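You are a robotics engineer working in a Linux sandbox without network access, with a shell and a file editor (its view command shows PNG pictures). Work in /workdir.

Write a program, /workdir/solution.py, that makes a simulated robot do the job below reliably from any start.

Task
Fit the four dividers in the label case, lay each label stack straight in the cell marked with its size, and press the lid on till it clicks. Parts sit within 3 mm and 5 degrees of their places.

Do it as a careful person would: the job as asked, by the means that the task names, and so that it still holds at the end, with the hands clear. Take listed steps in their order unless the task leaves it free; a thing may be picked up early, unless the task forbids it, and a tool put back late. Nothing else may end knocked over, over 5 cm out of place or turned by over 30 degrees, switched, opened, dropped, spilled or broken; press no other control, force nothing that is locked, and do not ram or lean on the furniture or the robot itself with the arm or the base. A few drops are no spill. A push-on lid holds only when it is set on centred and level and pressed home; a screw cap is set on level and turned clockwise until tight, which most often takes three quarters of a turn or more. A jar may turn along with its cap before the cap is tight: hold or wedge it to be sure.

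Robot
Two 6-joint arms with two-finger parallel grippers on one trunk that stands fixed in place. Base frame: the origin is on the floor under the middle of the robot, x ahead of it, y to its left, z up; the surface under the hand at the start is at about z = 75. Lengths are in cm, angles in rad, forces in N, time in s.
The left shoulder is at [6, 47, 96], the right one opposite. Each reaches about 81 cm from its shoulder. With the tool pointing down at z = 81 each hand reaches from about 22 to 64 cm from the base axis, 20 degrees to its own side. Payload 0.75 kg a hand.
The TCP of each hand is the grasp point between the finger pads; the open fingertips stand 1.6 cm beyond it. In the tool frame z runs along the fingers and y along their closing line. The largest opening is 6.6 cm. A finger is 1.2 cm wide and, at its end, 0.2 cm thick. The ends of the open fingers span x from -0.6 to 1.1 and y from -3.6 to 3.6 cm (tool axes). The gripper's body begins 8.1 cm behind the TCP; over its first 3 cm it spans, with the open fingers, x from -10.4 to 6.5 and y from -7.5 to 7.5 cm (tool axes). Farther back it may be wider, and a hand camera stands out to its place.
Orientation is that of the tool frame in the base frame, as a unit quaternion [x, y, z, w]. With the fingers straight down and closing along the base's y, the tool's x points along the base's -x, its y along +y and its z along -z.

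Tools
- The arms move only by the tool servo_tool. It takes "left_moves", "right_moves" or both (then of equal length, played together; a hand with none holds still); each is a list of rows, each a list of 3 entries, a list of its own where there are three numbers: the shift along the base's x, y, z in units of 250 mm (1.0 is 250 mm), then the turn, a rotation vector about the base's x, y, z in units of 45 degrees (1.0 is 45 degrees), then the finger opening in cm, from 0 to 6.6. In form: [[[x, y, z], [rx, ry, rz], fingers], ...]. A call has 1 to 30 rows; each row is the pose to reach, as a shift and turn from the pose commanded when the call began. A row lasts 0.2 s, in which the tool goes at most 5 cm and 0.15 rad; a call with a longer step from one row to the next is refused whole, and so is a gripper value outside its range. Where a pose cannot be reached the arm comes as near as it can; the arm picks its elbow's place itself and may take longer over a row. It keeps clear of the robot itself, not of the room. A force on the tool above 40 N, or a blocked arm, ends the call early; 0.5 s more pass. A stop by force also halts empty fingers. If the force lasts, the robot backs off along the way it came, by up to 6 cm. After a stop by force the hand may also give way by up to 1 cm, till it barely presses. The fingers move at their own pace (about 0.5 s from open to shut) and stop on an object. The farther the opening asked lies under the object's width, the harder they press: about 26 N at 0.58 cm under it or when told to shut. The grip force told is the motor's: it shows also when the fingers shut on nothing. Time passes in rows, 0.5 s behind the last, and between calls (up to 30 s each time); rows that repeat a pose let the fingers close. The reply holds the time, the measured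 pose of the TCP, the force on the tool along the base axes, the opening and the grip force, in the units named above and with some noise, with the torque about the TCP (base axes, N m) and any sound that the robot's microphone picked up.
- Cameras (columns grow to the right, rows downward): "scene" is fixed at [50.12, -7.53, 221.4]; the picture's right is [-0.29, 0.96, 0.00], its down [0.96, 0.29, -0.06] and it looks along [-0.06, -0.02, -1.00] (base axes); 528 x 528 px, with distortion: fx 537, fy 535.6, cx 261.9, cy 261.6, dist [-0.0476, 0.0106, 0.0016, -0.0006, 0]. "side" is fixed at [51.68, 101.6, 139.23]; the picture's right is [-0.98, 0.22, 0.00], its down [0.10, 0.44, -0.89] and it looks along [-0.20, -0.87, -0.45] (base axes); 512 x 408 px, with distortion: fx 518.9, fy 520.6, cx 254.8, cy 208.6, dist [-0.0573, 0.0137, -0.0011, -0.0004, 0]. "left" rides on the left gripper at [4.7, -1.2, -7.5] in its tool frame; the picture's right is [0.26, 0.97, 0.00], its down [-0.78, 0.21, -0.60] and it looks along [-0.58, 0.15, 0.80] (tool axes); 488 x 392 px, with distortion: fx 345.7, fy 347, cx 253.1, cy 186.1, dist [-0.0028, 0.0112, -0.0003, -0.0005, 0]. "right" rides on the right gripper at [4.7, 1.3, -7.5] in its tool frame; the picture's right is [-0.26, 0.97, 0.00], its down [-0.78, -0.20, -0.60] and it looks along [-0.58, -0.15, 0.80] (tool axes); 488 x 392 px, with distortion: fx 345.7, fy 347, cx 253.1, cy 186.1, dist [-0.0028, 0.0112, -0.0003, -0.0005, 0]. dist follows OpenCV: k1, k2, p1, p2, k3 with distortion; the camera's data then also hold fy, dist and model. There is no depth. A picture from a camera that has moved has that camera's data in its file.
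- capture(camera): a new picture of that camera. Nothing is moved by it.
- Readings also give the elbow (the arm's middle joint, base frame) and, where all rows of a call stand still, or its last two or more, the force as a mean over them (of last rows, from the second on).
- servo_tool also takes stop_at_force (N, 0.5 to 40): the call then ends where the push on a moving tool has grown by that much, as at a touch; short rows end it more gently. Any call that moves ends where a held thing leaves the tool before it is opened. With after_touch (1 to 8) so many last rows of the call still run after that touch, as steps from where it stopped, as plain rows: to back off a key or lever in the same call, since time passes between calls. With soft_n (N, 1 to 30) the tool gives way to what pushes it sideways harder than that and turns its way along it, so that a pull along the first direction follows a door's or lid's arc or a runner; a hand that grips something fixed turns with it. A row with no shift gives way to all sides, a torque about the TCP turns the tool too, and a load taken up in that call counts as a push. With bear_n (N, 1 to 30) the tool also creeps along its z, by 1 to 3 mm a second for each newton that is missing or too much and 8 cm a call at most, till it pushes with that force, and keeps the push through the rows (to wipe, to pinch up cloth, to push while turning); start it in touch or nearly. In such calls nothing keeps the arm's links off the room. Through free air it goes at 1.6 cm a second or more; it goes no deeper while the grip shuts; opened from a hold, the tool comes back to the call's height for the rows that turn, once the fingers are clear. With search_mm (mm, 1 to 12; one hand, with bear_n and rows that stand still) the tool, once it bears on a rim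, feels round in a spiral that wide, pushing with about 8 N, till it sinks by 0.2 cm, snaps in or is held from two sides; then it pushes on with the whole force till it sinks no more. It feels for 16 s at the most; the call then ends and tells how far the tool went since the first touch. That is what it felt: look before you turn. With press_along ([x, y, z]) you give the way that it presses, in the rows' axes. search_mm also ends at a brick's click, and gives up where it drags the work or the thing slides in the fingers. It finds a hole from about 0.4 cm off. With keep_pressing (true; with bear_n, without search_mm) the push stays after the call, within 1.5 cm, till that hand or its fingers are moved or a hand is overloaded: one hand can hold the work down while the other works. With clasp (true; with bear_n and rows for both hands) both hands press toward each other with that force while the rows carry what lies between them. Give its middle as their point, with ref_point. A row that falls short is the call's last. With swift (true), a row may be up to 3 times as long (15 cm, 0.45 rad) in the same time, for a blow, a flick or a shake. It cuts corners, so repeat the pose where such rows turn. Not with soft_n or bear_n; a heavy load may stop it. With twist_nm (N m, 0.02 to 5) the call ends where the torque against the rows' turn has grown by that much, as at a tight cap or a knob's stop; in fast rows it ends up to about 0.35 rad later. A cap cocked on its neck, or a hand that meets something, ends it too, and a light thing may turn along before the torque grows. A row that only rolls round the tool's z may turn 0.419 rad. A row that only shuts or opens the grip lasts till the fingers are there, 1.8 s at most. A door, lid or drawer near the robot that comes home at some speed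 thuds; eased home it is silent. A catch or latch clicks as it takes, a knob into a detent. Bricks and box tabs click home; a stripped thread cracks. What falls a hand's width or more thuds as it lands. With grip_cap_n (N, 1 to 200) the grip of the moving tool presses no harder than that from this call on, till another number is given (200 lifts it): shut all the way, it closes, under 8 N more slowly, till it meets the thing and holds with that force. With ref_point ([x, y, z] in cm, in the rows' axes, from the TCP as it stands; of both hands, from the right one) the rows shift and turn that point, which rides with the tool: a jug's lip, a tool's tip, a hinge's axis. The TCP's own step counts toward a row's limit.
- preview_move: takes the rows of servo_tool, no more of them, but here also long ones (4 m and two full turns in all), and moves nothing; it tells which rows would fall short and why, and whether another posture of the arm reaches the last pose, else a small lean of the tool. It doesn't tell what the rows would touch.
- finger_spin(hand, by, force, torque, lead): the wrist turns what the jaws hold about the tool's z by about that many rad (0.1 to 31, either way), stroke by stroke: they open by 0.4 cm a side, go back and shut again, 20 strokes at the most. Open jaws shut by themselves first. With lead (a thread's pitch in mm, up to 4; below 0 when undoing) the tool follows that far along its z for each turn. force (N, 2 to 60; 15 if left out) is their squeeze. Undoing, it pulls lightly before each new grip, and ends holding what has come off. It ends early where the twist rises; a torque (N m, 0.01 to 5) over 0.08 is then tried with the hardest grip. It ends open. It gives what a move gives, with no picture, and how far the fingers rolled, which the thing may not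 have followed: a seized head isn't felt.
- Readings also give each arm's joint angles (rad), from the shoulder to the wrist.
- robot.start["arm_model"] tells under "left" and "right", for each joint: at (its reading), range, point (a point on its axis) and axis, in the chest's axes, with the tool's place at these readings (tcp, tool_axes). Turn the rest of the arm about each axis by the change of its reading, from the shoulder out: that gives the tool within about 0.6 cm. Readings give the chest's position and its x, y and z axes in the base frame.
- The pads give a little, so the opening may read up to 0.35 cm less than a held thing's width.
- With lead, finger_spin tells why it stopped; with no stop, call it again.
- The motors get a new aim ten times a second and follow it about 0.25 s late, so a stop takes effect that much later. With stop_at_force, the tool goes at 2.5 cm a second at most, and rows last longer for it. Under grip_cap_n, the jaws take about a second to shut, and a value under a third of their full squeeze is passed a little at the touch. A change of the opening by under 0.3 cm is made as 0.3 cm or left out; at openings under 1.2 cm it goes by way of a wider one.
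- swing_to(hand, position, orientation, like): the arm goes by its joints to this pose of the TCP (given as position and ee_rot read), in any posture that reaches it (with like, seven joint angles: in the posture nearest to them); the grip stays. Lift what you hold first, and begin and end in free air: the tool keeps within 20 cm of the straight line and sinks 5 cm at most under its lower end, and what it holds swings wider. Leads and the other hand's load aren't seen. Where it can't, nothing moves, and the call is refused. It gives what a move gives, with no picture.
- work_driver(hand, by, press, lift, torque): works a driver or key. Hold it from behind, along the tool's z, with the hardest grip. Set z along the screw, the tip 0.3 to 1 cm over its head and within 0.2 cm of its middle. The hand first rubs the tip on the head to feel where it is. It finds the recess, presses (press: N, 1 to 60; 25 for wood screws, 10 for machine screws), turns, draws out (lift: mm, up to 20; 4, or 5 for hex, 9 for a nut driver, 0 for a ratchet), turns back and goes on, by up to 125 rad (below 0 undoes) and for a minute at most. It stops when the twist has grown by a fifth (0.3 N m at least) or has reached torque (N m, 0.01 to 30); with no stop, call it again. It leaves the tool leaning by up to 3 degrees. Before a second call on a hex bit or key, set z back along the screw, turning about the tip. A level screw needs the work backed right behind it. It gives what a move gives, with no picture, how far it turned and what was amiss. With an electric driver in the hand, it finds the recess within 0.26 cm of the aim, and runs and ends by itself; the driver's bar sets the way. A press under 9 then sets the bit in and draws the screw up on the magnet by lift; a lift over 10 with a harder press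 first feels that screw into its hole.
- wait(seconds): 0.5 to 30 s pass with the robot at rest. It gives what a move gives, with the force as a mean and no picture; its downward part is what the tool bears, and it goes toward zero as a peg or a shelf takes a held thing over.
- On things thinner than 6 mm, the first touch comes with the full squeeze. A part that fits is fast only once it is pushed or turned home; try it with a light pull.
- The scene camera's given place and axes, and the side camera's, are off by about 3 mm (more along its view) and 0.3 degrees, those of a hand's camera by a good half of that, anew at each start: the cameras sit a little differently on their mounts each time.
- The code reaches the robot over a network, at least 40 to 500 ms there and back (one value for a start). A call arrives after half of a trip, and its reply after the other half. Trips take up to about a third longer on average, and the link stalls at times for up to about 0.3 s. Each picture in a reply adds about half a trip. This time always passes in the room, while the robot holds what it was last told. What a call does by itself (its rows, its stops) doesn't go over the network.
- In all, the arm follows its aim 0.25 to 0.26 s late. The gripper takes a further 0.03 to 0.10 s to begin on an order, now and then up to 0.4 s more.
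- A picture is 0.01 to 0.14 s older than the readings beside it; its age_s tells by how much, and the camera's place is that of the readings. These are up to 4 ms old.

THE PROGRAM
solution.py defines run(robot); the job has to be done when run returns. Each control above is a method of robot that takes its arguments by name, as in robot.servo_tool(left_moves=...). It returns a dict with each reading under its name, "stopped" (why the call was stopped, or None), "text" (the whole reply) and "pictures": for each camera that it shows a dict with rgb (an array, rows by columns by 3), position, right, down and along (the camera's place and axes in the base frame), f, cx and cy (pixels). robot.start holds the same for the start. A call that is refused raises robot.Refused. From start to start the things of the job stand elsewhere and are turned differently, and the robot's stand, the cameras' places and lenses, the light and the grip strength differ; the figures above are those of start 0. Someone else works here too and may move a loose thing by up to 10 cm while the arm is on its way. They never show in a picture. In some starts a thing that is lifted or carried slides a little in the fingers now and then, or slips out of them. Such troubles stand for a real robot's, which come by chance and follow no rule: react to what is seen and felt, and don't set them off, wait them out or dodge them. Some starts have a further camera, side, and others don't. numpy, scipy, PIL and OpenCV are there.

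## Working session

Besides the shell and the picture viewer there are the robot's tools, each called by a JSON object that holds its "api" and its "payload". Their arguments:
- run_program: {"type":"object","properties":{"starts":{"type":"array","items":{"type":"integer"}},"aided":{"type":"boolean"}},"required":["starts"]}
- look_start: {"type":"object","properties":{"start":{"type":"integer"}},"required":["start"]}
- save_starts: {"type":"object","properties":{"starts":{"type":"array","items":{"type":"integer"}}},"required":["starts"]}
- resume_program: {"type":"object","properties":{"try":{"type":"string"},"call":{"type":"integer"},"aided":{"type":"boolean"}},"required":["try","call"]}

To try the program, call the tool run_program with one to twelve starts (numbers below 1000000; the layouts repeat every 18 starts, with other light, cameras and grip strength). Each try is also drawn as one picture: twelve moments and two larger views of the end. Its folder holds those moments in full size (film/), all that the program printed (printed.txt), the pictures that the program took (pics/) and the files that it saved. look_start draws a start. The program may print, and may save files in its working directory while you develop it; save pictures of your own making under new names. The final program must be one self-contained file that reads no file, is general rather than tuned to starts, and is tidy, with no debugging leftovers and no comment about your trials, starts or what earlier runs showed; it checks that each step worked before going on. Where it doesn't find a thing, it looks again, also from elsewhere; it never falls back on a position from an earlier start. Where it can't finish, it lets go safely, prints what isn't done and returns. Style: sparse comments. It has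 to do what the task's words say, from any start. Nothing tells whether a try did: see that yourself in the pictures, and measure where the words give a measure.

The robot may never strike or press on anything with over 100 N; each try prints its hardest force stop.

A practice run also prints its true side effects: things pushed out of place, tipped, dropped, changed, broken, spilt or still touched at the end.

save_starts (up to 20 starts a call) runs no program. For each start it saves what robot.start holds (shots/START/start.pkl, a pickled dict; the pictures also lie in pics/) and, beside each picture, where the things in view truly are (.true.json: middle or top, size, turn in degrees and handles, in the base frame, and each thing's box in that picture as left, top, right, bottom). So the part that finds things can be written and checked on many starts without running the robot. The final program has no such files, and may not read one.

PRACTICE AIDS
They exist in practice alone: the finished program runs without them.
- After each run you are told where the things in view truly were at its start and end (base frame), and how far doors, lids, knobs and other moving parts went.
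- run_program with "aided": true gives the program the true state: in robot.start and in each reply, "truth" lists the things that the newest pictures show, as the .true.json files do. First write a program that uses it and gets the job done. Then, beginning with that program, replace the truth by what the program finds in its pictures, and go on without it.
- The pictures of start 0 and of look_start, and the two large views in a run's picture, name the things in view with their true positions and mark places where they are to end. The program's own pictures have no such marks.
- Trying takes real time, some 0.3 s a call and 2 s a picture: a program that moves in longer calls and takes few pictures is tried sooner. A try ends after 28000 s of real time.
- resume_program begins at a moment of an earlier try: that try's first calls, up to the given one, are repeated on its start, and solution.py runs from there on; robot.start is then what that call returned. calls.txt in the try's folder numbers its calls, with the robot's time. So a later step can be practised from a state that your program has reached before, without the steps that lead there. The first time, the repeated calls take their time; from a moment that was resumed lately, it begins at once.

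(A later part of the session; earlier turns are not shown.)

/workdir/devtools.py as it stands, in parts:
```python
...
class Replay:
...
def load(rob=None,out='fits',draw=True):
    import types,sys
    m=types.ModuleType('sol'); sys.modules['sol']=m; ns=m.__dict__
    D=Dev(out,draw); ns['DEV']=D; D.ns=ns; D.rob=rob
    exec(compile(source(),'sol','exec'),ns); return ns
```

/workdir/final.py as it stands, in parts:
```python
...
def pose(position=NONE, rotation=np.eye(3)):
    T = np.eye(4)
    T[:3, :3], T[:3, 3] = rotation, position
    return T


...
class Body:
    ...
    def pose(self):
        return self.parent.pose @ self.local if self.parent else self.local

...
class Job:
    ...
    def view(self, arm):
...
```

View /tmp/s.jpg

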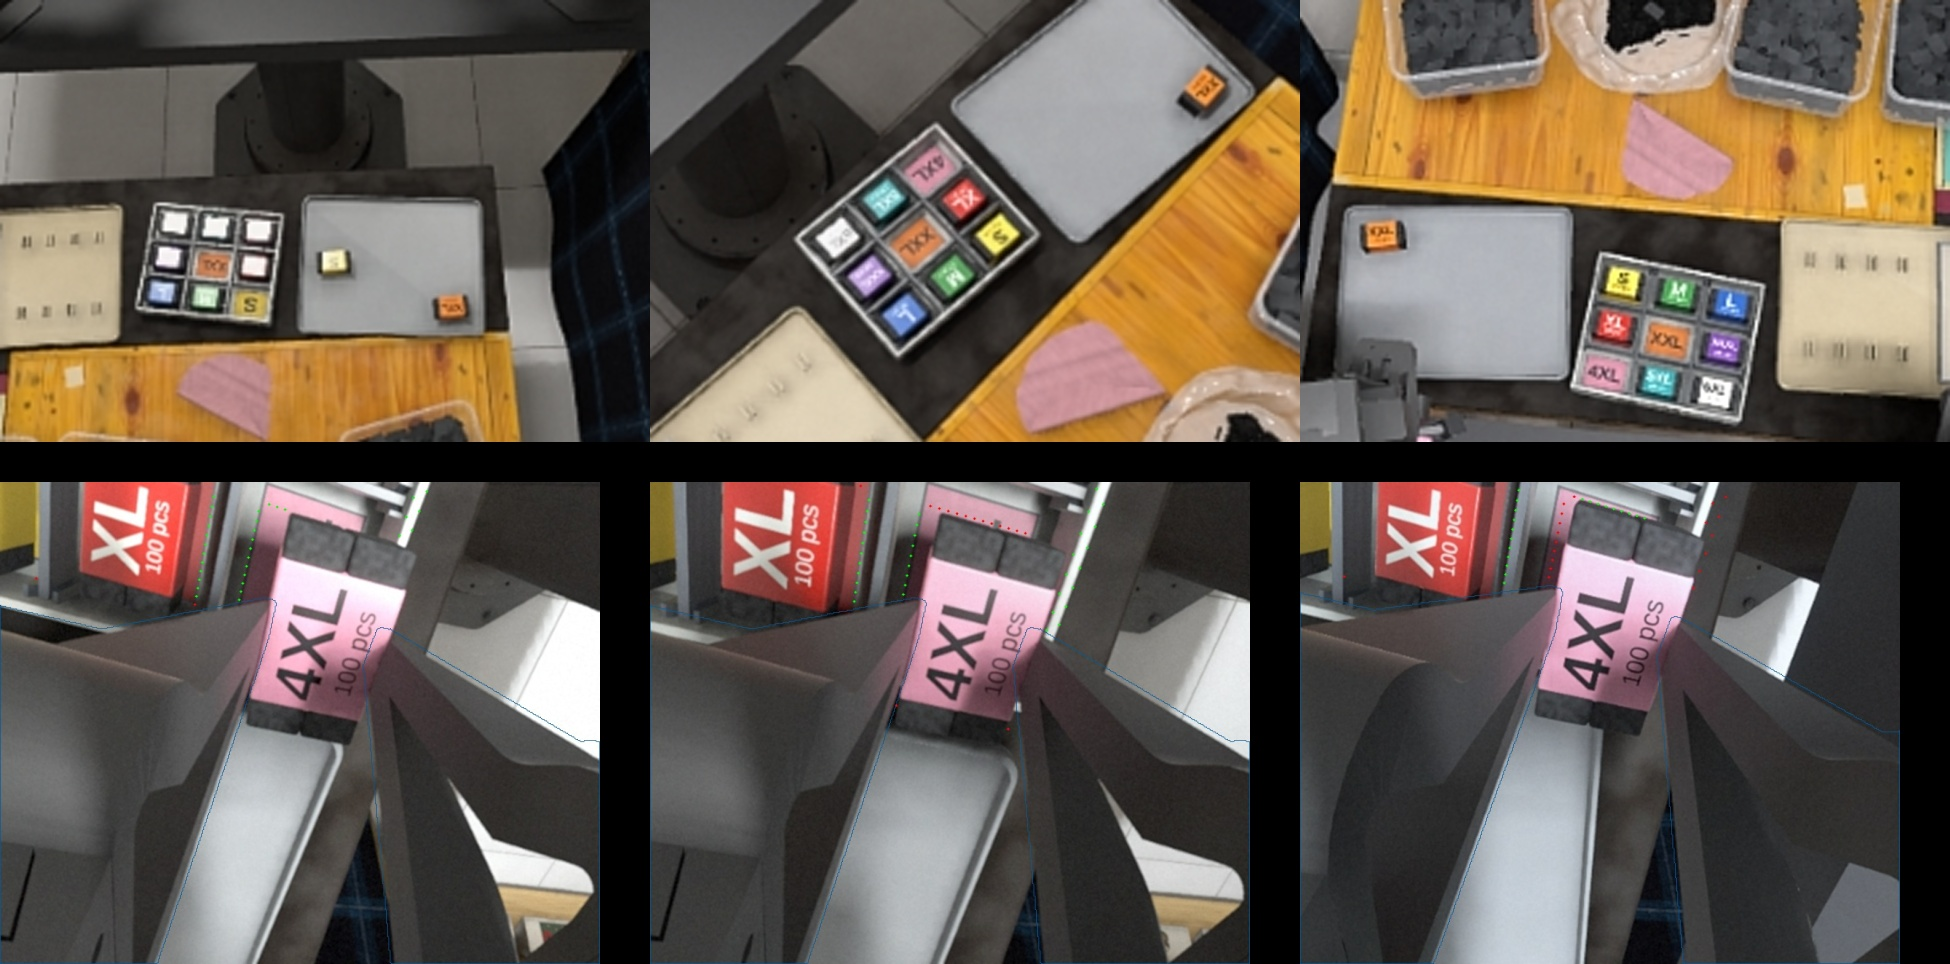

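```bash
cd /workdir && sed -n 1,24p runs/020_start1181/log.txt | cut -c1-100; cat > t27.py <<'E'
# collects overview pictures with the job state and the truth
import devtools,glob,re,pickle,numpy as np,sys,io,contextlib
out=[]
for d in sorted(glob.glob('runs/019_*')+glob.glob('runs/020_*')):
    rob=devtools.Replay(d); ns=devtools.load(rob,'/tmp/fits',draw=False); Job=ns['Job']; fc=Job.find_case
    def hook(self,view,wanted,d=d,rob=rob,fc=fc):
        tr=rob.last.get('truth'); tr=tr.get('things') if isinstance(tr,dict) else tr
        out.append(dict(run=d,n=rob.n,pic=rob.last['pictures'],cam=view.camera.pose.copy(),scene=view.camera is self.scene,truth=tr,table=self.world.table.pose.copy(),mask=view.mask,
          inside=[(t.name,t.local.copy()) for t in self.dividers+self.stacks if t.parent is self.case],case=None if self.case.local is None else self.case.pose.copy()))
        return fc(self,view,wanted)
    Job.find_case=hook
    with contextlib.redirect_stdout(io.StringIO()):
        try: ns['run'](rob)
        except devtools.End as x: print(d,x,file=sys.stderr)
pickle.dump(out,open('t27.pkl','wb')); print(len(out))
E
export OMP_NUM_THREADS=1; time python t27.py
```

```text
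  t8 c2 l n33 [ 12.   22.6 100.1] err [0.1 2.7 3.4] [ 1.1  0.8 -0.2] F [ 0. -4.  0.] g 6.6  
  t8 c2 r n18 [ 12.1 -22.5 100.4] err [ 0.5 -2.   6.1] [-1.3 -0.6  0.2] F [2. 4. 2.] g 6.6  
case 0.67 [ 49.5 -12. ] -6.0
lid 0.87 [ 50.   -51.75] 0.0
rack 0.81 [ 49.25 -43.75] 1.5
XXL 0.78 [56.75 21.75] 6.0
6XL 0.74 [49.75 14.  ] -6.0
4XL 0.58 [50.25 22.  ] 6.0
L 0.52 [56.5  13.75] -6.0
M 0.3 [45.  22.5] -6.0
5XL 0.27 [44.5  14.25] 0.0
XXXL 0.23 [56.   5.5] -6.0
  t12 c4 l n1 [12.  22.3 99.8] err [ 0.1 -0.1  0.1] [ 0.2  0.  -0.2] F [ 1. -5.  1.] g 6.6  
  t12 c4 r n1 [ 12.  -22.3  99.8] err [0.4 0.3 0.8] [ 0.3 -0.3 -0.3] F [0. 4. 2.] g 6.6  
  t20 c6 l n34 [ 42.1  19.  100.9] err [ 1.  -1.9 -8.4] [1.7 1.1 0.6] F [-4.  5. -1.] g 6.6  
  fit1 l finge n58 share 0.72 rms 0.18 sur 5 hue 1.00 
S 0.33 [55.5 22.5] 6.0
XL 0.16 [43.    7.25] -12.0
c7 == case 0
  t24 c8 r n13 [ 49.  -14.5  87.1] err [ -5.4  -3.3 -12. ] [-0.6  1.7 -0.2] F [-5. -2.  2.] g 6.6  
  t24 c8 l n9 [39.8  1.9 90. ] err [-3.   1.5 -3.3] [ 0.9 -0.7  0.3] F [ 3. -4. -0.] g 6.6  
  fit2 r finge n58 share 0.75 rms 0.20 sur 1 hue 1.00 
  fit3 r case n510 share 0.95 rms 0.23 sur 4 hue 1.00 
  fit4 l finge n58 share 0.70 rms 0.22 sur 0 hue 1.00 
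52runs/020_start1221 diverged at 408: capture left vs capture right

real	6m25.494s
user	6m23.207s
sys	0m8.128s
```

```bash
cd /workdir && wc -l src/*.py && cat src/a_base.py
```

```text
  224 src/a_base.py
  121 src/b_see.py
  323 src/c_world.py
  265 src/d_job.py
  416 src/e_steps.py
 1349 total
"""Fits the dividers, the label stacks and the lid of the label case. Lengths in cm."""
import contextlib
import itertools

import cv2
import numpy as np
from scipy.spatial.transform import Rotation

X, Y, Z = np.eye(3)
NONE = np.zeros(3)
DEG = np.pi / 180
SIGNS = (-1, 1)
YAWS = np.arange(-30, 31, 3) * DEG

TABLE = 75.0
TRAY_FLOOR = TABLE + 0.4
CASE = np.array([15.6, 18.6, 3.0])
WALL, CASE_FLOOR, DEPTH = 0.3, 0.4, 2.6
PITCH = np.array([5.1, 6.1])
STACK = np.array([2.7, 4.8, 2.3])
BAND = 3.2
LONG, SHORT, THICK, HIGH = 17.9, 14.9, 0.3, 2.0
RACK_PITCH = 3.5
RACK, TRAY = np.array([20.0, 38.0]), np.array([20.0, 26.0])
LID = np.array([16.3, 19.3, 0.8])
HANDLE = np.array([1.35, 4.85, 3.22])
LID_SEAT = 2.38

# size: colour of its band and mark, and its cell
SIZES = {
    'L': ((45, 90, 185), (1, -1)), 'M': ((50, 140, 65), (1, 0)), 'S': ((235, 205, 45), (1, 1)),
    'XXXL': ((115, 65, 165), (0, -1)), 'XXL': ((230, 125, 40), (0, 0)), 'XL': ((205, 50, 48), (0, 1)),
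    '6XL': ((230, 230, 230), (-1, -1)), '5XL': ((55, 160, 165), (-1, 0)), '4XL': ((235, 160, 190), (-1, 1)),
}
DARK, SLATE, GREY, PALE, WHITE = (50, 50, 52), (90, 96, 108), (130, 132, 135), (185, 190, 190), (215, 220, 222)
BEIGE, SAND, BROWN, MILKY = (175, 168, 145), (160, 141, 103), (120, 101, 73), (150, 156, 168)


class Trouble(Exception):
    """A step did not work out."""


# ---------------------------------------------------------------- geometry

def turn(vector):
    return Rotation.from_rotvec(vector).as_matrix()


def pose(position=NONE, rotation=np.eye(3)):
    T = np.eye(4)
    T[:3, :3], T[:3, 3] = rotation, position
    return T


def flat(x, y, z, yaw=0.0):
    return pose((x, y, z), turn(Z * yaw))


def yaw_of(T):
    return np.arctan2(T[1, 0], T[0, 0])


def inv(T):
    return pose(-T[:3, :3].T @ T[:3, 3], T[:3, :3].T)


def apply(T, points):
    return np.asarray(points, float) @ T[:3, :3].T + T[:3, 3]


def twist(x):
    return pose(x[:3], turn(x[3:]))


def shifted(T, x):
    """T moved by x[:3] and turned about its own origin by x[3:], both in the outer axes."""
    return pose(T[:3, 3] + x[:3], turn(x[3:]) @ T[:3, :3])


def raised(T, height):
    return pose(Z * height) @ T


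def diff(A, B):
    return np.r_[A[:3, 3] - B[:3, 3], Rotation.from_matrix(A[:3, :3] @ B[:3, :3].T).as_rotvec()]


def spread(shift, angle):
    return np.r_[np.ones(3) * shift, np.ones(3) * angle * DEG]


def on_table(shift, angle):
    return np.array([shift, shift, 0.02, 0.1 * DEG, 0.1 * DEG, angle * DEG])


# ---------------------------------------------------------------- shapes

def edge(a, b, out, inner, outer, seen=NONE, unseen=NONE):
    """Points on an edge that shows while the face `seen` looks at the eye and the face `unseen` does not."""
    a, b = np.array(a, float), np.array(b, float)
    length = np.linalg.norm(b - a)
    count = int(np.clip(length / 0.2, 2, 8 + length * 1.5))
    return [np.r_[a + (b - a) * (k + 0.5) / count, (b - a) / length, out, inner, outer, seen, unseen, count ** -0.6]
            for k in range(count)]


def frame(centre, size, inner, outer, sign=1):
    """The four edges of a level rectangle."""
    rows = []
    for (u, v), s in itertools.product(((X, Y), (Y, X)), SIGNS):
        middle, half = centre + s * u * (u[:2] @ size[:2]) / 2, v * (v[:2] @ size[:2] / 2 - 0.15)
        rows += edge(middle - half, middle + half, s * sign * u, inner, outer)
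    return rows


def outline(box, colour, ground, skip=lambda u, v: False):
    """The edges of a box that can be its silhouette."""
    centre, size = box
    rows = []
    for (i, j), s, t in itertools.product(itertools.permutations(range(3), 2), SIGNS, SIGNS):
        u, v, w = s * np.eye(3)[i], t * np.eye(3)[j], np.eye(3)[3 - i - j]
        middle, half = centre + (u + v) * size / 2, w * np.maximum(size / 2 - 0.12, size / 5)
        if not skip(u, v):
            rows += edge(middle - half, middle + half, u + v, colour, ground, u, v)
    return rows


def block(x, y, bottom, size):
    return np.array([x, y, bottom + size[2] / 2]), np.array(size, float)


class Shape:
    """Edges for the hand cameras, boxes that hide things, and a sketch from above for the scene camera."""

    def __init__(self, edges, boxes=(), sketch=()):
        rows = np.array(edges)
        self.point, self.along, self.out, self.inner, self.outer, self.seen, self.unseen = np.hsplit(rows[:, :21], 7)
        self.weight, self.boxes, self.sketch = rows[:, 21], boxes, sketch


def case_shape():
    edges = frame(Z * CASE[2], CASE, WHITE, DARK) + frame(Z * CASE[2], CASE - 2 * WALL, WHITE, GREY, -1)
    edges += outline(block(0, 0, 0, CASE), GREY, DARK, lambda u, v: u[2] + v[2] > 0)
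    sketch = [(0, 0, *CASE[:2], PALE)]
    for colour, cell in SIZES.values():
        x, y = PITCH * cell
        edges += frame(np.array([x, y, CASE_FLOOR + 0.07]), (3.59, 4.59), GREY if min(colour) > 150 else colour, PALE)
        sketch.append((x, y, 3.6, 4.6, colour))
    boxes = []
    for s in SIGNS:
        boxes += [block(s * (CASE[0] - WALL) / 2, 0, 0, (WALL, CASE[1], CASE[2])),
                  block(0, s * (CASE[1] - WALL) / 2, 0, (CASE[0], WALL, CASE[2]))]
        for t in SIGNS:
            boxes += [block(s * 7.3, t * PITCH[1] / 2, CASE_FLOOR, (0.4, 0.9, 1.9)),
                      block(s * PITCH[0] / 2, t * 8.8, CASE_FLOOR, (0.9, 0.4, 1.9))]
    return Shape(edges, boxes, sketch)


def stack_shape(colour):
    width, length, height = STACK
    end = (length - BAND) / 2
    edges = outline(block(0, 0, 0, (width, BAND, height)), colour, GREY, lambda u, v: u[1] or v[1] or u[2] + v[2] < 1)
    for s in SIGNS:
        edges += outline(block(0, s * (length - end) / 2, 0, (width - 0.06, end, height - 0.03)), DARK, GREY,
                         lambda u, v: s * (u[1] + v[1]) < 0 or u[2] + v[2] < 0)
        y = s * BAND / 2
        edges += edge((-1.2, y, height), (1.2, y, height), s * Y, colour, DARK, Z)
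        for t in SIGNS:
            edges += edge((t * width / 2, y, 0.8), (t * width / 2, y, height - 0.2), s * Y, colour, DARK, t * X)
    sketch = [(0, 0, width + 2.4, length + 2, GREY), (0, 0, width, length, DARK), (0, 0, width, BAND, colour)]
    return Shape(edges, [block(0, 0, 0, STACK)], sketch)


def band_shape(colour):
    """A stack in a hand or a cell, where only the top of its band stands out."""
    return Shape(frame(Z * STACK[2], (STACK[0], BAND), colour, 0.3 * np.array(colour)), [block(0, 0, 0, STACK)])


def divider_shape(length):
    box = block(0, 0, 0, (length, THICK, HIGH))
    edges = outline(box, DARK, BEIGE, lambda u, v: not (u[0] or v[0]))
    notch, half = PITCH[1] / 2 if length == LONG else PITCH[0] / 2, length / 2 - 0.15
    for (a, b), s in itertools.product(((-half, -notch - 0.5), (0.5 - notch, notch - 0.5), (notch + 0.5, half)), SIGNS):
        y = s * THICK / 2
        edges += edge((a, y, HIGH), (b, y, HIGH), s * Y + Z, SLATE, SAND, Z, s * Y)
        edges += edge((a, y, HIGH), (b, y, HIGH), s * Y - Z, SLATE, BROWN, Z, -s * Y)
        edges += edge((a, y, 0), (b, y, 0), s * Y - Z, DARK, BEIGE, s * Y, -Z)
    return Shape(edges, [box])


def lid_shape(ground):
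    cap = block(0, 0, 0, LID)
    handle = block(0, 0, LID[2], HANDLE - Z * LID[2])
    edges = outline(handle, DARK, PALE) + outline(cap, DARK, GREY, lambda u, v: v[2] >= 0)
    for u, s in itertools.product((X, Y), SIGNS):
        middle, half = (s * u / 2 + Z) * LID, (X + Y - u) * (LID / 2 - 0.4)
        edges += edge(middle - half, middle + half, s * u - Z, MILKY, DARK, Z, -s * u)
        edges += edge(middle - half, middle + half, s * u + Z, MILKY, ground, Z, s * u)
    return Shape(edges, [cap, handle], [(0, 0, 11, 14, PALE), (0, 0, *HANDLE[:2], SLATE)])


def fingers_shape(gap):
    edges = []
    for s in SIGNS:
        front, back = np.array([0.79, s * gap / 2, 1.75]), np.array([-0.19, s * (gap / 2 - 0.01), 1.74])
        outer, rise, fall = front + s * 0.175 * Y, np.array([0.199, s * 0.441, -1]), np.array([-0.365, s * 0.101, -1])
        edges += edge(front + 0.15 * (back - front), front + 0.85 * (back - front), -s * Y, DARK, PALE)
        edges += edge(outer + 0.2 * rise, outer + 3 * rise, (1, s * 0.5, 0.5), DARK, PALE)
        edges += edge(back + 0.2 * fall, back + 4 * fall, -s * Y, DARK, PALE)
    return Shape(edges)


def finger_hulls(gap):
    hulls = []
    for s in SIGNS:
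        hulls.append([(x + dx * d, s * (gap / 2 + y + dy * d), 1.75 - d)
                      for d in (0, 7.5) for x, dx in ((0.79, 0.2), (-0.19, -0.365)) for y, dy in ((0, 0.1), (0.18, 0.44))])
        hulls.append([(x, s * (gap / 2 + y), z)
                      for x, z in ((2.25, -3.85), (2.8, -4.4), (3.1, -6.5), (0, -6.5), (0, -4)) for y in (0.58, 3.4)])
    return hulls


BODY_HULLS = [list(itertools.product(*ranges)) for ranges in (
    ((-3.5, 3.5), (-7.5, 7.5), (-12, -6)), ((-10.4, 6.5), (-2.8, 2.8), (-14, -7.5)), ((-4, 4), (-4, 4), (-24, -10)))]
```

```bash
cd /workdir && cat src/b_see.py
```

```text
# ---------------------------------------------------------------- pictures

def sample(image, uv):
    grid = uv.reshape(len(uv), -1, 2).astype(np.float32)
    values = cv2.remap(image, grid, None, cv2.INTER_LINEAR, borderMode=cv2.BORDER_REPLICATE)
    return values.reshape(uv.shape[:-1] + image.shape[2:])


def tone(rgb):
    return np.log(np.asarray(rgb, np.float32) + 20)


def channels(rgb):
    """Lightness and two axes of hue."""
    return tone(rgb) @ np.float32([[0.33, 1, 0.55], [0.33, -1, 0.55], [0.33, 0, -1.1]])


def unit(v):
    return v / (np.linalg.norm(v, axis=-1, keepdims=True) + 1e-9)


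class View:
    def __init__(self, picture, camera):
        self.camera, self.rgb = camera, picture['rgb'].astype(np.float32)
        self.focal = np.array([picture['f'], picture.get('fy', picture['f'])])
        self.centre, self.dist = np.array([picture['cx'], picture['cy']]), picture.get('dist', np.zeros(5))
        self.sharp = cv2.GaussianBlur(self.rgb, (0, 0), 0.6)
        self.soft = tone(cv2.GaussianBlur(self.rgb, (0, 0), 1.2))
        self.mask = np.zeros(self.rgb.shape[:2], np.uint8)

    def project(self, points):
        p = apply(inv(self.camera.pose), points)
        x, y = np.moveaxis(p[..., :2] / np.maximum(p[..., 2:], 0.5), -1, 0)
        r = np.minimum(x * x + y * y, 2)
        k1, k2, p1, p2, k3 = self.dist
        gain = 1 + r * (k1 + r * (k2 + r * k3))
        bent = [x * gain + 2 * p1 * x * y + p2 * (r + 2 * x * x), y * gain + p1 * (r + 2 * y * y) + 2 * p2 * x * y]
        return np.stack(bent, -1) * self.focal + self.centre

    def cover(self, T, hulls):
        for hull in hulls:
            points = apply(T, hull)
            if apply(inv(self.camera.pose), points)[:, 2].max() > 1:
                corners = cv2.convexHull(np.round(self.project(points)).astype(np.int32))
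                cv2.fillConvexPoly(self.mask, corners, 1)
                cv2.polylines(self.mask, [corners], True, 1, 6)

    def free(self, uv):
        height, width = self.mask.shape
        u, v = np.moveaxis(np.round(uv).astype(int), -1, 0)
        inside = (u >= 2) & (u < width - 2) & (v >= 2) & (v < height - 2)
        return inside & (self.mask[np.clip(v, 0, height - 1), np.clip(u, 0, width - 1)] == 0)

    def find_edges(self, uv, normal, contrast, reach):
        """Offset along the normal, and trust, of the nearest step in colour of the expected kind."""
        s = np.arange(-reach - 1.5, reach + 1.6, 0.5)
        across = np.array([-1.5, 0, 1.5])[:, None] * (normal[:, ::-1] * (-1, 1))[:, None, None]
        points = uv[:, None, None] + s[:, None, None] * normal[:, None, None] + across
        level = (sample(self.sharp, points).mean(2) * unit(contrast)[:, None]).sum(2)
        slope = (level[:, 2:] - level[:, :-2]) * self.free(points[:, 1:-1, 1])
        before, here, after, s = slope[:, :-2], slope[:, 1:-1], slope[:, 2:], s[2:-2]
        merit = (here >= before) * (here > after) * np.sqrt(np.maximum(here, 0)) * np.exp(-0.6 * (s / reach) ** 2)
        best = np.arange(len(uv)), merit.argmax(1)
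        a, b, c = before[best], here[best], after[best]
        offset = s[best[1]] + 0.5 * np.clip(0.5 * (a - c) / np.minimum(a - 2 * b + c, -1e-6), -1, 1)
        return offset, (merit[best] > 0) * np.clip((b - 2.5) / 8, 0, 1)

    def match(self, uv, normal, contrast, weight, reach):
        """Score and shift at which the edges lie best on the picture."""
        line = np.arange(-reach, reach + 1, 2)
        shifts = np.stack(np.meshgrid(line, line), -1).reshape(-1, 2)
        at = uv[:, None] + shifts
        step = sample(self.soft, at + 2 * normal[:, None]) - sample(self.soft, at - 2 * normal[:, None])
        along = np.maximum((step * unit(contrast)[:, None]).sum(2), 0)
        alike = along / (np.linalg.norm(step, axis=2) + 0.03)
        strong = np.minimum(along / (0.5 * np.linalg.norm(contrast, axis=1)[:, None]), 1)
        score = weight @ (strong * alike ** 4 * self.free(at)) * (1 - 0.15 * (shifts ** 2).sum(1) / reach ** 2)
        return score.max(), shifts[score.argmax()]


class Plan:
    """A picture from above as a map of the table at one height."""
    ORIGIN, EXTENT, SCALE = np.array([15.0, -85.0]), (62, 140), 4

    def __init__(self, view, height):
        x, y = np.indices(np.multiply(self.EXTENT, self.SCALE)) / self.SCALE + self.ORIGIN[:, None, None]
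        self.xy = np.stack([x, y], -1)
        uv = view.project(np.stack([x, y, np.full_like(x, height)], -1))
        self.rgb, self.shown = sample(view.sharp, uv), view.free(uv)
        self.map = channels(self.rgb)

    def scores(self, sketch, yaws):
        """For each place, how well the sketch fits there and at which yaw."""
        half = np.max([(abs(x) + w / 2, abs(y) + h / 2) for x, y, w, h, _ in sketch], 0)
        rows, cols = np.int32(half * self.SCALE)
        grid = np.moveaxis(np.mgrid[-rows:rows + 1, -cols:cols + 1], 0, -1) / self.SCALE
        padded = cv2.copyMakeBorder(self.map, rows, rows, cols, cols, cv2.BORDER_REPLICATE)
        scores = []
        for yaw in yaws:
            local = grid @ turn(Z * yaw)[:2, :2]
            image = np.ones(grid.shape[:2] + (3,)) * sketch[0][4]
            for x, y, w, h, colour in sketch:
                inside = np.clip((np.array([w, h]) / 2 - abs(local - (x, y))) * self.SCALE + 0.5, 0, 1)
                image += inside.prod(2)[..., None] * (colour - image)
            pattern = channels(cv2.GaussianBlur(image, (0, 0), 0.9))
            scores.append(cv2.matchTemplate(padded, pattern, cv2.TM_CCOEFF_NORMED))
        return np.max(scores, 0) * self.shown, np.asarray(yaws)[np.argmax(scores, 0)]

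    def plain(self, size):
        """Where the ground is pale and not strongly coloured."""
        mean = cv2.blur(self.rgb, (size * self.SCALE,) * 2)
        return (mean.min(2) > 0.6 * mean.max(2)) & (mean.mean(2) > 0.5 * np.percentile(self.rgb.mean(2), 97))

    def inside(self, T, size):
        return (abs((self.xy - T[:2, 3]) @ T[:2, :2]) < size[:2] / 2).all(2)

    def best(self, score, yaw):
        at = np.unravel_index(score.argmax(), score.shape)
        return score[at], self.xy[at], yaw[at]
```

```bash
cd /workdir && cat src/c_world.py
```

```text
# ---------------------------------------------------------------- what is where

class Body:
    """A pose in a parent body, with its place in the world's filter."""

    def __init__(self, world, name, shapes=(), size=NONE, parent=None, local=None):
        self.world, self.name, self.shapes, self.parent, self.local = world, name, shapes, parent, local
        self.size, self.length, self.width = np.array(size), max(size[:2]), min(size[:2])
        self.slot, self.play, self.source = world.enter(self), on_table(0.7, 3), None

    @property
    def pose(self):
        return self.parent.pose @ self.local if self.parent else self.local

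    @property
    def loose(self):
        return self.parent in (None, self.world.table)

    @property
    def shape(self):
        """A second shape tells how the thing looks in a hand or in the case."""
        return self.shapes[0 if self.loose else -1]

    def put(self, T, sigma, parent=None):
        self.parent = parent or self.world.table
        self.local = inv(self.parent.pose) @ T
        self.world.loosen(self.slot, sigma, keep=0)

    def loosen(self, sigma):
        self.world.loosen(self.slot, sigma)

    def nudge(self, x):
        if self.local is not None:
            self.local = self.local @ twist(x[self.slot])

    def motions(self):
        """For each part of the state that moves the body: slot, centre of turning and the twist it causes."""
        T = self.pose
        return [(self.slot, T[:3, 3], np.kron(np.eye(2), T[:3, :3]))] + (self.parent.motions() if self.parent else [])


class Sighting:
    """The edge points of some bodies that a view should show."""

    def __init__(self, view, bodies, solids):
        eye, parts = view.camera.pose, []
        for k, body in enumerate(bodies):
            shape, T = body.shape, body.pose
            to_eye = unit(apply(inv(T), eye[:3, 3]) - shape.point)
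            shown = ((to_eye * shape.seen).sum(1) > 0.02) | ~shape.seen.any(1)
            shown &= ((to_eye * shape.unseen).sum(1) < 0.02) | ~shape.unseen.any(1)
            points = apply(T, shape.point)
            uv, depth = view.project(points), apply(inv(eye), points)[:, 2]
            step = 0.02 * view.focal[0] / np.maximum(depth, 1)
            along, out = (view.project(apply(T, shape.point + 0.02 * d)) - uv for d in (shape.along, shape.out))
            normal = unit(along)[:, ::-1] * (-1, 1)
            side = (out * normal).sum(1)
            shown &= (depth > 2) & view.free(uv) & (np.linalg.norm(along, axis=1) > 0.2 * step) & (abs(side) > 0.1 * step)
            shown[shown] = ~self.hidden(eye[:3, 3], points[shown], solids)
            columns = (np.full(len(uv), k), shape.point, uv, uv - 10 * out, normal * np.sign(side)[:, None],
                       shape.inner, shape.outer, shape.weight)
            parts.append([column[shown] for column in columns])
        self.bodies = bodies
        self.owner, self.point, self.uv, self.inside, self.normal, self.inner, self.outer, self.weight = map(np.concatenate, zip(*parts))
        self.contrast = tone(self.outer) - tone(self.inner)

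    @staticmethod
    def hidden(eye, points, solids):
        hit, distance = np.zeros(len(points), bool), np.linalg.norm(points - eye, axis=1)
        for T, size in solids:
            start = apply(inv(T), eye)
            ray = apply(inv(T), points) - start + 1e-9
            a, b = (-size / 2 - start) / ray, (size / 2 - start) / ray
            enter, leave = np.minimum(a, b).max(1), np.maximum(a, b).min(1)
            hit |= ((np.minimum(leave, 1) - enter) * distance > 0.08) & (leave > 0)
        return hit

    def right_hues(self, view):
        """The share of the coloured edges that have their colour inside."""
        want, got = channels(self.inner)[:, 1:], channels(sample(view.sharp, self.inside))[:, 1:]
        strength = (want ** 2).sum(1)
        gain = np.clip((got * want).sum(1) / (strength + 1e-6), 0.3, 1.2)
        right = np.linalg.norm(got - gain[:, None] * want, axis=1) < 0.28
        coloured = (strength > 0.1) | (self.inner.min(1) > 225)
        return right[coloured].mean() if coloured.sum() > 8 else 1.0

    def points(self):
        poses = np.array([body.pose for body in self.bodies])[self.owner]
        return np.einsum('nij,nj->ni', poses[:, :3, :3], self.point) + poses[:, :3, 3]

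    def jacobian(self, view, direction, size):
        """How the points move in the picture, along `direction`, with the state."""
        points = self.points()
        uv = view.project(points)
        slope = np.stack([((view.project(points + 1e-3 * e) - uv) * direction).sum(1) / 1e-3 for e in (X, Y, Z)], 1)
        H = np.zeros((len(points), size))
        for body, share in [(view.camera, -np.ones(len(uv)))] + [(b, self.owner == k) for k, b in enumerate(self.bodies)]:
            for slot, centre, motion in body.motions():
                H[:, slot] += share[:, None] * (np.c_[slope, np.cross(points - centre, slope)] @ motion)
        return uv, H


class World:
    """A Kalman filter over the arms' errors, the cameras' mounts and the poses of all things."""

    def __init__(self):
        self.members, self.cov = [], np.zeros((0, 0))
        self.table = Body(self, 'table', local=pose())  # carries the scene camera's error
        self.table.loosen(np.array([0.7, 0.7, 0, 0, 0, 0.3 * DEG]))

    def enter(self, member):
        if member not in self.members:
            self.members.append(member)
        self.cov = np.pad(self.cov, (0, 6))
        return slice(len(self.cov) - 6, len(self.cov))

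    def loosen(self, slot, sigma, keep=1.0):
        self.cov[slot] *= keep
        self.cov[:, slot] *= keep
        self.cov[slot, slot] += np.diag(np.square(sigma))

    def solids(self):
        return [(body.pose @ pose(centre), size) for body in self.members
                if isinstance(body, Body) and body.shapes and body.local is not None for centre, size in body.shape.boxes]

    def search(self, view, seen):
        """Where the edge points lie in the picture, within what is known of their places."""
        few = np.linspace(0, len(seen.uv) - 1, min(len(seen.uv), 150)).astype(int)
        points, weight = seen.points(), seen.weight[few]
        middle, arm = points.mean(0), seen.uv - seen.uv.mean(0)
        H = np.stack([seen.jacobian(view, e, len(self.cov))[1] for e in np.eye(2)], 1)
        shift, radius = H.mean(0), np.sqrt((arm ** 2).sum(1).mean())
        reach = 2 * int(np.clip(1.5 * np.sqrt(np.linalg.eigvalsh(shift @ self.cov @ shift.T)[1]) + 2, 2, 40))

        def steps(flow):
            slope = np.einsum('ni,nik->k', flow, H) / (arm ** 2).sum()
            count = int(min(2.5 * np.sqrt(slope @ self.cov @ slope), 0.3) * radius / 3 + 0.5)
            return 3 / radius * np.arange(-count, count + 1)

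        def trial(angle, zoom):
            uv = view.project((1 + zoom) * (points - middle) @ turn(Z * angle).T + middle)
            score, offset = view.match(uv[few], seen.normal[few], seen.contrast[few], weight, reach)
            return score, angle, zoom, uv + offset

        angle = max(trial(angle, 0) for angle in steps(arm[:, ::-1] * (-1, 1)))[1]
        return max(trial(angle, zoom) for zoom in steps(arm))[3]

    def fit(self, view, bodies, least=0.5):
        """Corrects the state by the bodies' edges in the view, if enough of them are found."""
        before, size = [dict(vars(member)) for member in self.members], len(self.cov)
        x = np.zeros(size)

        def restore():
            for member, state in zip(self.members, before):
                vars(member).update(state)

        def solve(H, miss, weight):
            gain = np.eye(size) + (H.T * weight) @ H @ self.cov
            pull = np.linalg.solve(gain, (H.T * weight) @ (miss + H @ x))
            x[:] = self.cov @ pull
            restore()
            for member in self.members:
                member.nudge(x)
            return gain, x @ pull

        seen = Sighting(view, bodies, self.solids())
        if len(seen.uv) < 12:
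            return False
        found = self.search(view, seen)
        for _ in range(2):
            (uv, across), (_, down) = (seen.jacobian(view, e, size) for e in np.eye(2))
            solve(np.r_[across, down], (found - uv).T.ravel(), 1 / len(uv))
        for reach in (6, 4, 2.5, 2):
            seen = Sighting(view, bodies, self.solids())
            if len(seen.uv) < 12:
                restore()
                return False
            offset, trust = view.find_edges(seen.uv, seen.normal, seen.outer - seen.inner, reach)
            found = seen.uv + offset[:, None] * seen.normal
            for _ in range(3):
                uv, H = seen.jacobian(view, seen.normal, size)
                miss = ((found - uv) * seen.normal).sum(1)
                gain, surprise = solve(H, miss, trust / (1 + (3.5 * miss / reach) ** 2) ** 2)
        share = np.average((abs(miss) < 1.2) & (trust > 0.1), weights=seen.weight)
        DEV.fit(locals())  #DEV
        if share < least or surprise > 80 or seen.right_hues(view) < 0.45:
            restore()
            return False
        cov = self.cov @ np.linalg.inv(gain)
        self.cov = (cov + cov.T) / 2
        return True


# ---------------------------------------------------------------- arms

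DOWN = np.diag([-1.0, 1.0, -1.0])
TIP = np.array([0.3, 0, 1.75])
UPPER_ARM, FOREARM, HAND = np.array([5.97, 0, 29.98]), 30.0, 19.95
REACH = 58.3


def hand(tip, heading, tilt, lean=0.0):
    """Tool pose with the fingertips at `tip` and the wrist leaning by `tilt` toward `heading` and by `lean` to its left."""
    R = turn(Z * heading * DEG) @ turn(-X * lean * DEG) @ turn(Y * tilt * DEG) @ DOWN
    return pose(tip - R @ TIP, R)


class Arm:
    """Moves the true tool, as the filter knows it, and makes up for the joints' dead bands."""
    DEAD_BAND = np.array([3.0, 14.0, 6.5, 2.0, 3.0, 2.0]) / 1000
    COMPLIANCE = 4.5e-5
    WOBBLE = spread(0.07, 0.25)

    def __init__(self, robot, world, name):
        self.robot, self.world, self.name, self.side = robot, world, name, 1 if name == 'left' else -1
        self.shoulder = np.array([6.0, 47.0 * self.side, 96.0])
        self.offset, self.wobble, self.slack = np.zeros((3, 6))
        self.offset_slot, self.wobble_slot = world.enter(self), world.enter(self)
        world.loosen(self.offset_slot, np.array([1.2, 1.0, 1.2, 3.0, 1.5, 2.5]) * DEG)
        world.loosen(self.wobble_slot, self.WOBBLE)
        along = unit(np.array([-0.5765, 0.1533 * self.side, 0.8025]))
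        right = unit(np.cross(along, Z))
        mount = pose((4.7, -1.25 * self.side, -7.5), np.c_[right, np.cross(along, right), along])
        self.camera = Body(world, 'camera', parent=self, local=mount)
        self.camera.loosen(spread(0.17, 0.15))
        self.fingers, self.fingers_seen = Body(world, 'fingers', parent=self, local=pose()), 0
        self.read(robot.start)
        self.aim, self.opening, self.load = self.forward(self.q)[0], 6.6, None

    def forward(self, q):
        """Tool pose and Jacobian at these joint angles."""
        R, p, axes = np.eye(3), self.shoulder, []
        roll = -self.side * Z
        for angle, axis, link in zip(q, (roll, Y, Y, roll, Y, roll), (NONE, UPPER_ARM, FOREARM * Z, NONE, NONE, HAND * Z)):
            axes.append((p, R @ axis))
            R = R @ cv2.Rodrigues(axis * angle)[0]
            p = p + R @ link
        at, axis = np.swapaxes(axes, 0, 1)
        return pose(p, R), np.c_[np.cross(axis, p - at), axis].T

    def joints(self, T):
        """Joint angles for a tool pose, elbow up."""
        x, y, z = apply(T, -HAND * Z) - self.shoulder
        upper, span = np.linalg.norm(UPPER_ARM), np.linalg.norm((x, y, z))
        bend = np.arccos(np.clip((span ** 2 - upper ** 2 - FOREARM ** 2) / (2 * upper * FOREARM), -1, 1))
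        pitch = np.arctan2(np.hypot(x, y), z) - np.arctan2(FOREARM * np.sin(bend), upper + FOREARM * np.cos(bend))
        bearing, kink = np.arctan2(y, x), np.arctan2(UPPER_ARM[0], UPPER_ARM[2])
        wrist = (turn(Z * bearing) @ turn(Y * (pitch + bend))).T @ T[:3, :3]
        a, b, c = Rotation.from_matrix(wrist).as_euler('ZYZ')
        return np.array([-self.side * bearing, pitch - kink, bend + kink, -self.side * a, b, -self.side * c])

    def stretch(self, T):
        """Distance of the wrist from the shoulder."""
        return np.linalg.norm(apply(T, -HAND * Z) - self.shoulder)

    def reaches(self, T, margin=0.0):
        q = self.joints(T) - self.offset
        return self.stretch(T) < REACH - margin and q[1] < 1.15 and 0.25 < q[4] < 2.1 and abs(q[5]) < 2.95 - 0.05 * margin

    def within_reach(self, T):
        """T, drawn toward the shoulder as far as need be."""
        toward = unit((self.shoulder - apply(T, -HAND * Z)) * (1, 1, 0))
        return pose(toward * 1.03 * max(0, self.stretch(T) - REACH + 0.3)) @ T

    def read(self, reply):
        told = pose(reply[self.name + '_position'], Rotation.from_quat(reply[self.name + '_ee_rot']).as_matrix())
        self.q = self.joints(told)
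        self.gap, self.force = reply[self.name + '_finger_gap'], np.array(reply[self.name + '_force'])
        self.nudge(np.zeros(len(self.world.cov)))

    def nudge(self, x):
        self.offset, self.wobble = self.offset + x[self.offset_slot], self.wobble + x[self.wobble_slot]
        T, self.jacobian = self.forward(self.q + self.offset)
        self.pose = shifted(T, self.wobble)

    def motions(self):
        return [(self.offset_slot, self.pose[:3, 3], self.jacobian), (self.wobble_slot, self.pose[:3, 3], np.eye(6))]

    def plan(self, targets, pace):
        """Poses to command on the way through the targets: straight over short ways, by the joints over long ones."""
        way = diff(targets[-1], self.pose)
        keep = np.exp(-np.linalg.norm(way[:3]) / 10 - np.linalg.norm(way[3:]) / 0.4)
        self.world.loosen(self.wobble_slot, self.WOBBLE * np.sqrt(1.03 - keep ** 2), keep)
        self.wobble = self.wobble * keep
        path = [self.q + self.offset]
        for target in targets:
            first, last = path[-1], self.joints(shifted(target, -self.wobble))
            start = self.forward(first)[0]
            way = diff(self.forward(last)[0], start)
            angle = max(np.linalg.norm(way[3:]), abs(last - first)[5] - abs(last - first)[3])
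            count = int(1.2 * max(np.linalg.norm(way[:3]) / pace, angle / min(0.135, pace / 8))) + 1
            straight = np.linalg.norm(way[:2]) < 6 and angle < 0.5
            for f in np.interp(np.arange(1, count + 1) / count, (0, 0.7, 1), (0, 0.84, 1)):
                path.append(self.joints(shifted(start, way * f)) if straight else first + (last - first) * f)
        aims = [self.aim]
        for before, after in zip(path, path[1:]):
            slack, self.slack = self.slack, np.clip(self.slack + (after - before) / 0.001, -1, 1)
            reverses = pace < 2.5 and (self.DEAD_BAND * abs(self.slack - slack)).max() > 0.01
            for q in (before, after) if reverses else (after,):
                way = diff(self.forward(q - self.offset + self.DEAD_BAND * self.slack)[0], aims[-1])
                count = int(max(np.linalg.norm(way[:3]) / 4.95, np.linalg.norm(way[3:]) / 0.149)) + 1
                aims += [shifted(aims[-1], way * (k + 1) / count) for k in range(count)]
        return aims[1:]

    def harder(self, force):
        """The command that makes the tool, where it is, press down harder by this force."""
        return self.forward(self.joints(self.aim) - self.COMPLIANCE * force * self.jacobian[2])[0]

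    def swivel(self, way):
        """The command that shifts the tool sideways and turns it about the upright by the wrist alone."""
        step = np.r_[NONE, np.linalg.solve(self.jacobian[[0, 1, 5], 3:], way[[0, 1, 5]])]
        slack, self.slack = self.slack, np.clip(self.slack + step / 0.001, -1, 1)
        return self.forward(self.joints(self.aim) + step + self.DEAD_BAND * (self.slack - slack))[0]

    def row(self, aim):
        way = diff(aim, self.aim)
        return [list(way[:3] / 25), list(way[3:] / (np.pi / 4)), self.opening]

    def anchor(self, gain):
        """In free air, the arm's rest shows where its command lies."""
        self.aim = shifted(self.aim, gain * diff(self.forward(self.q + self.DEAD_BAND * self.slack)[0], self.aim))
```

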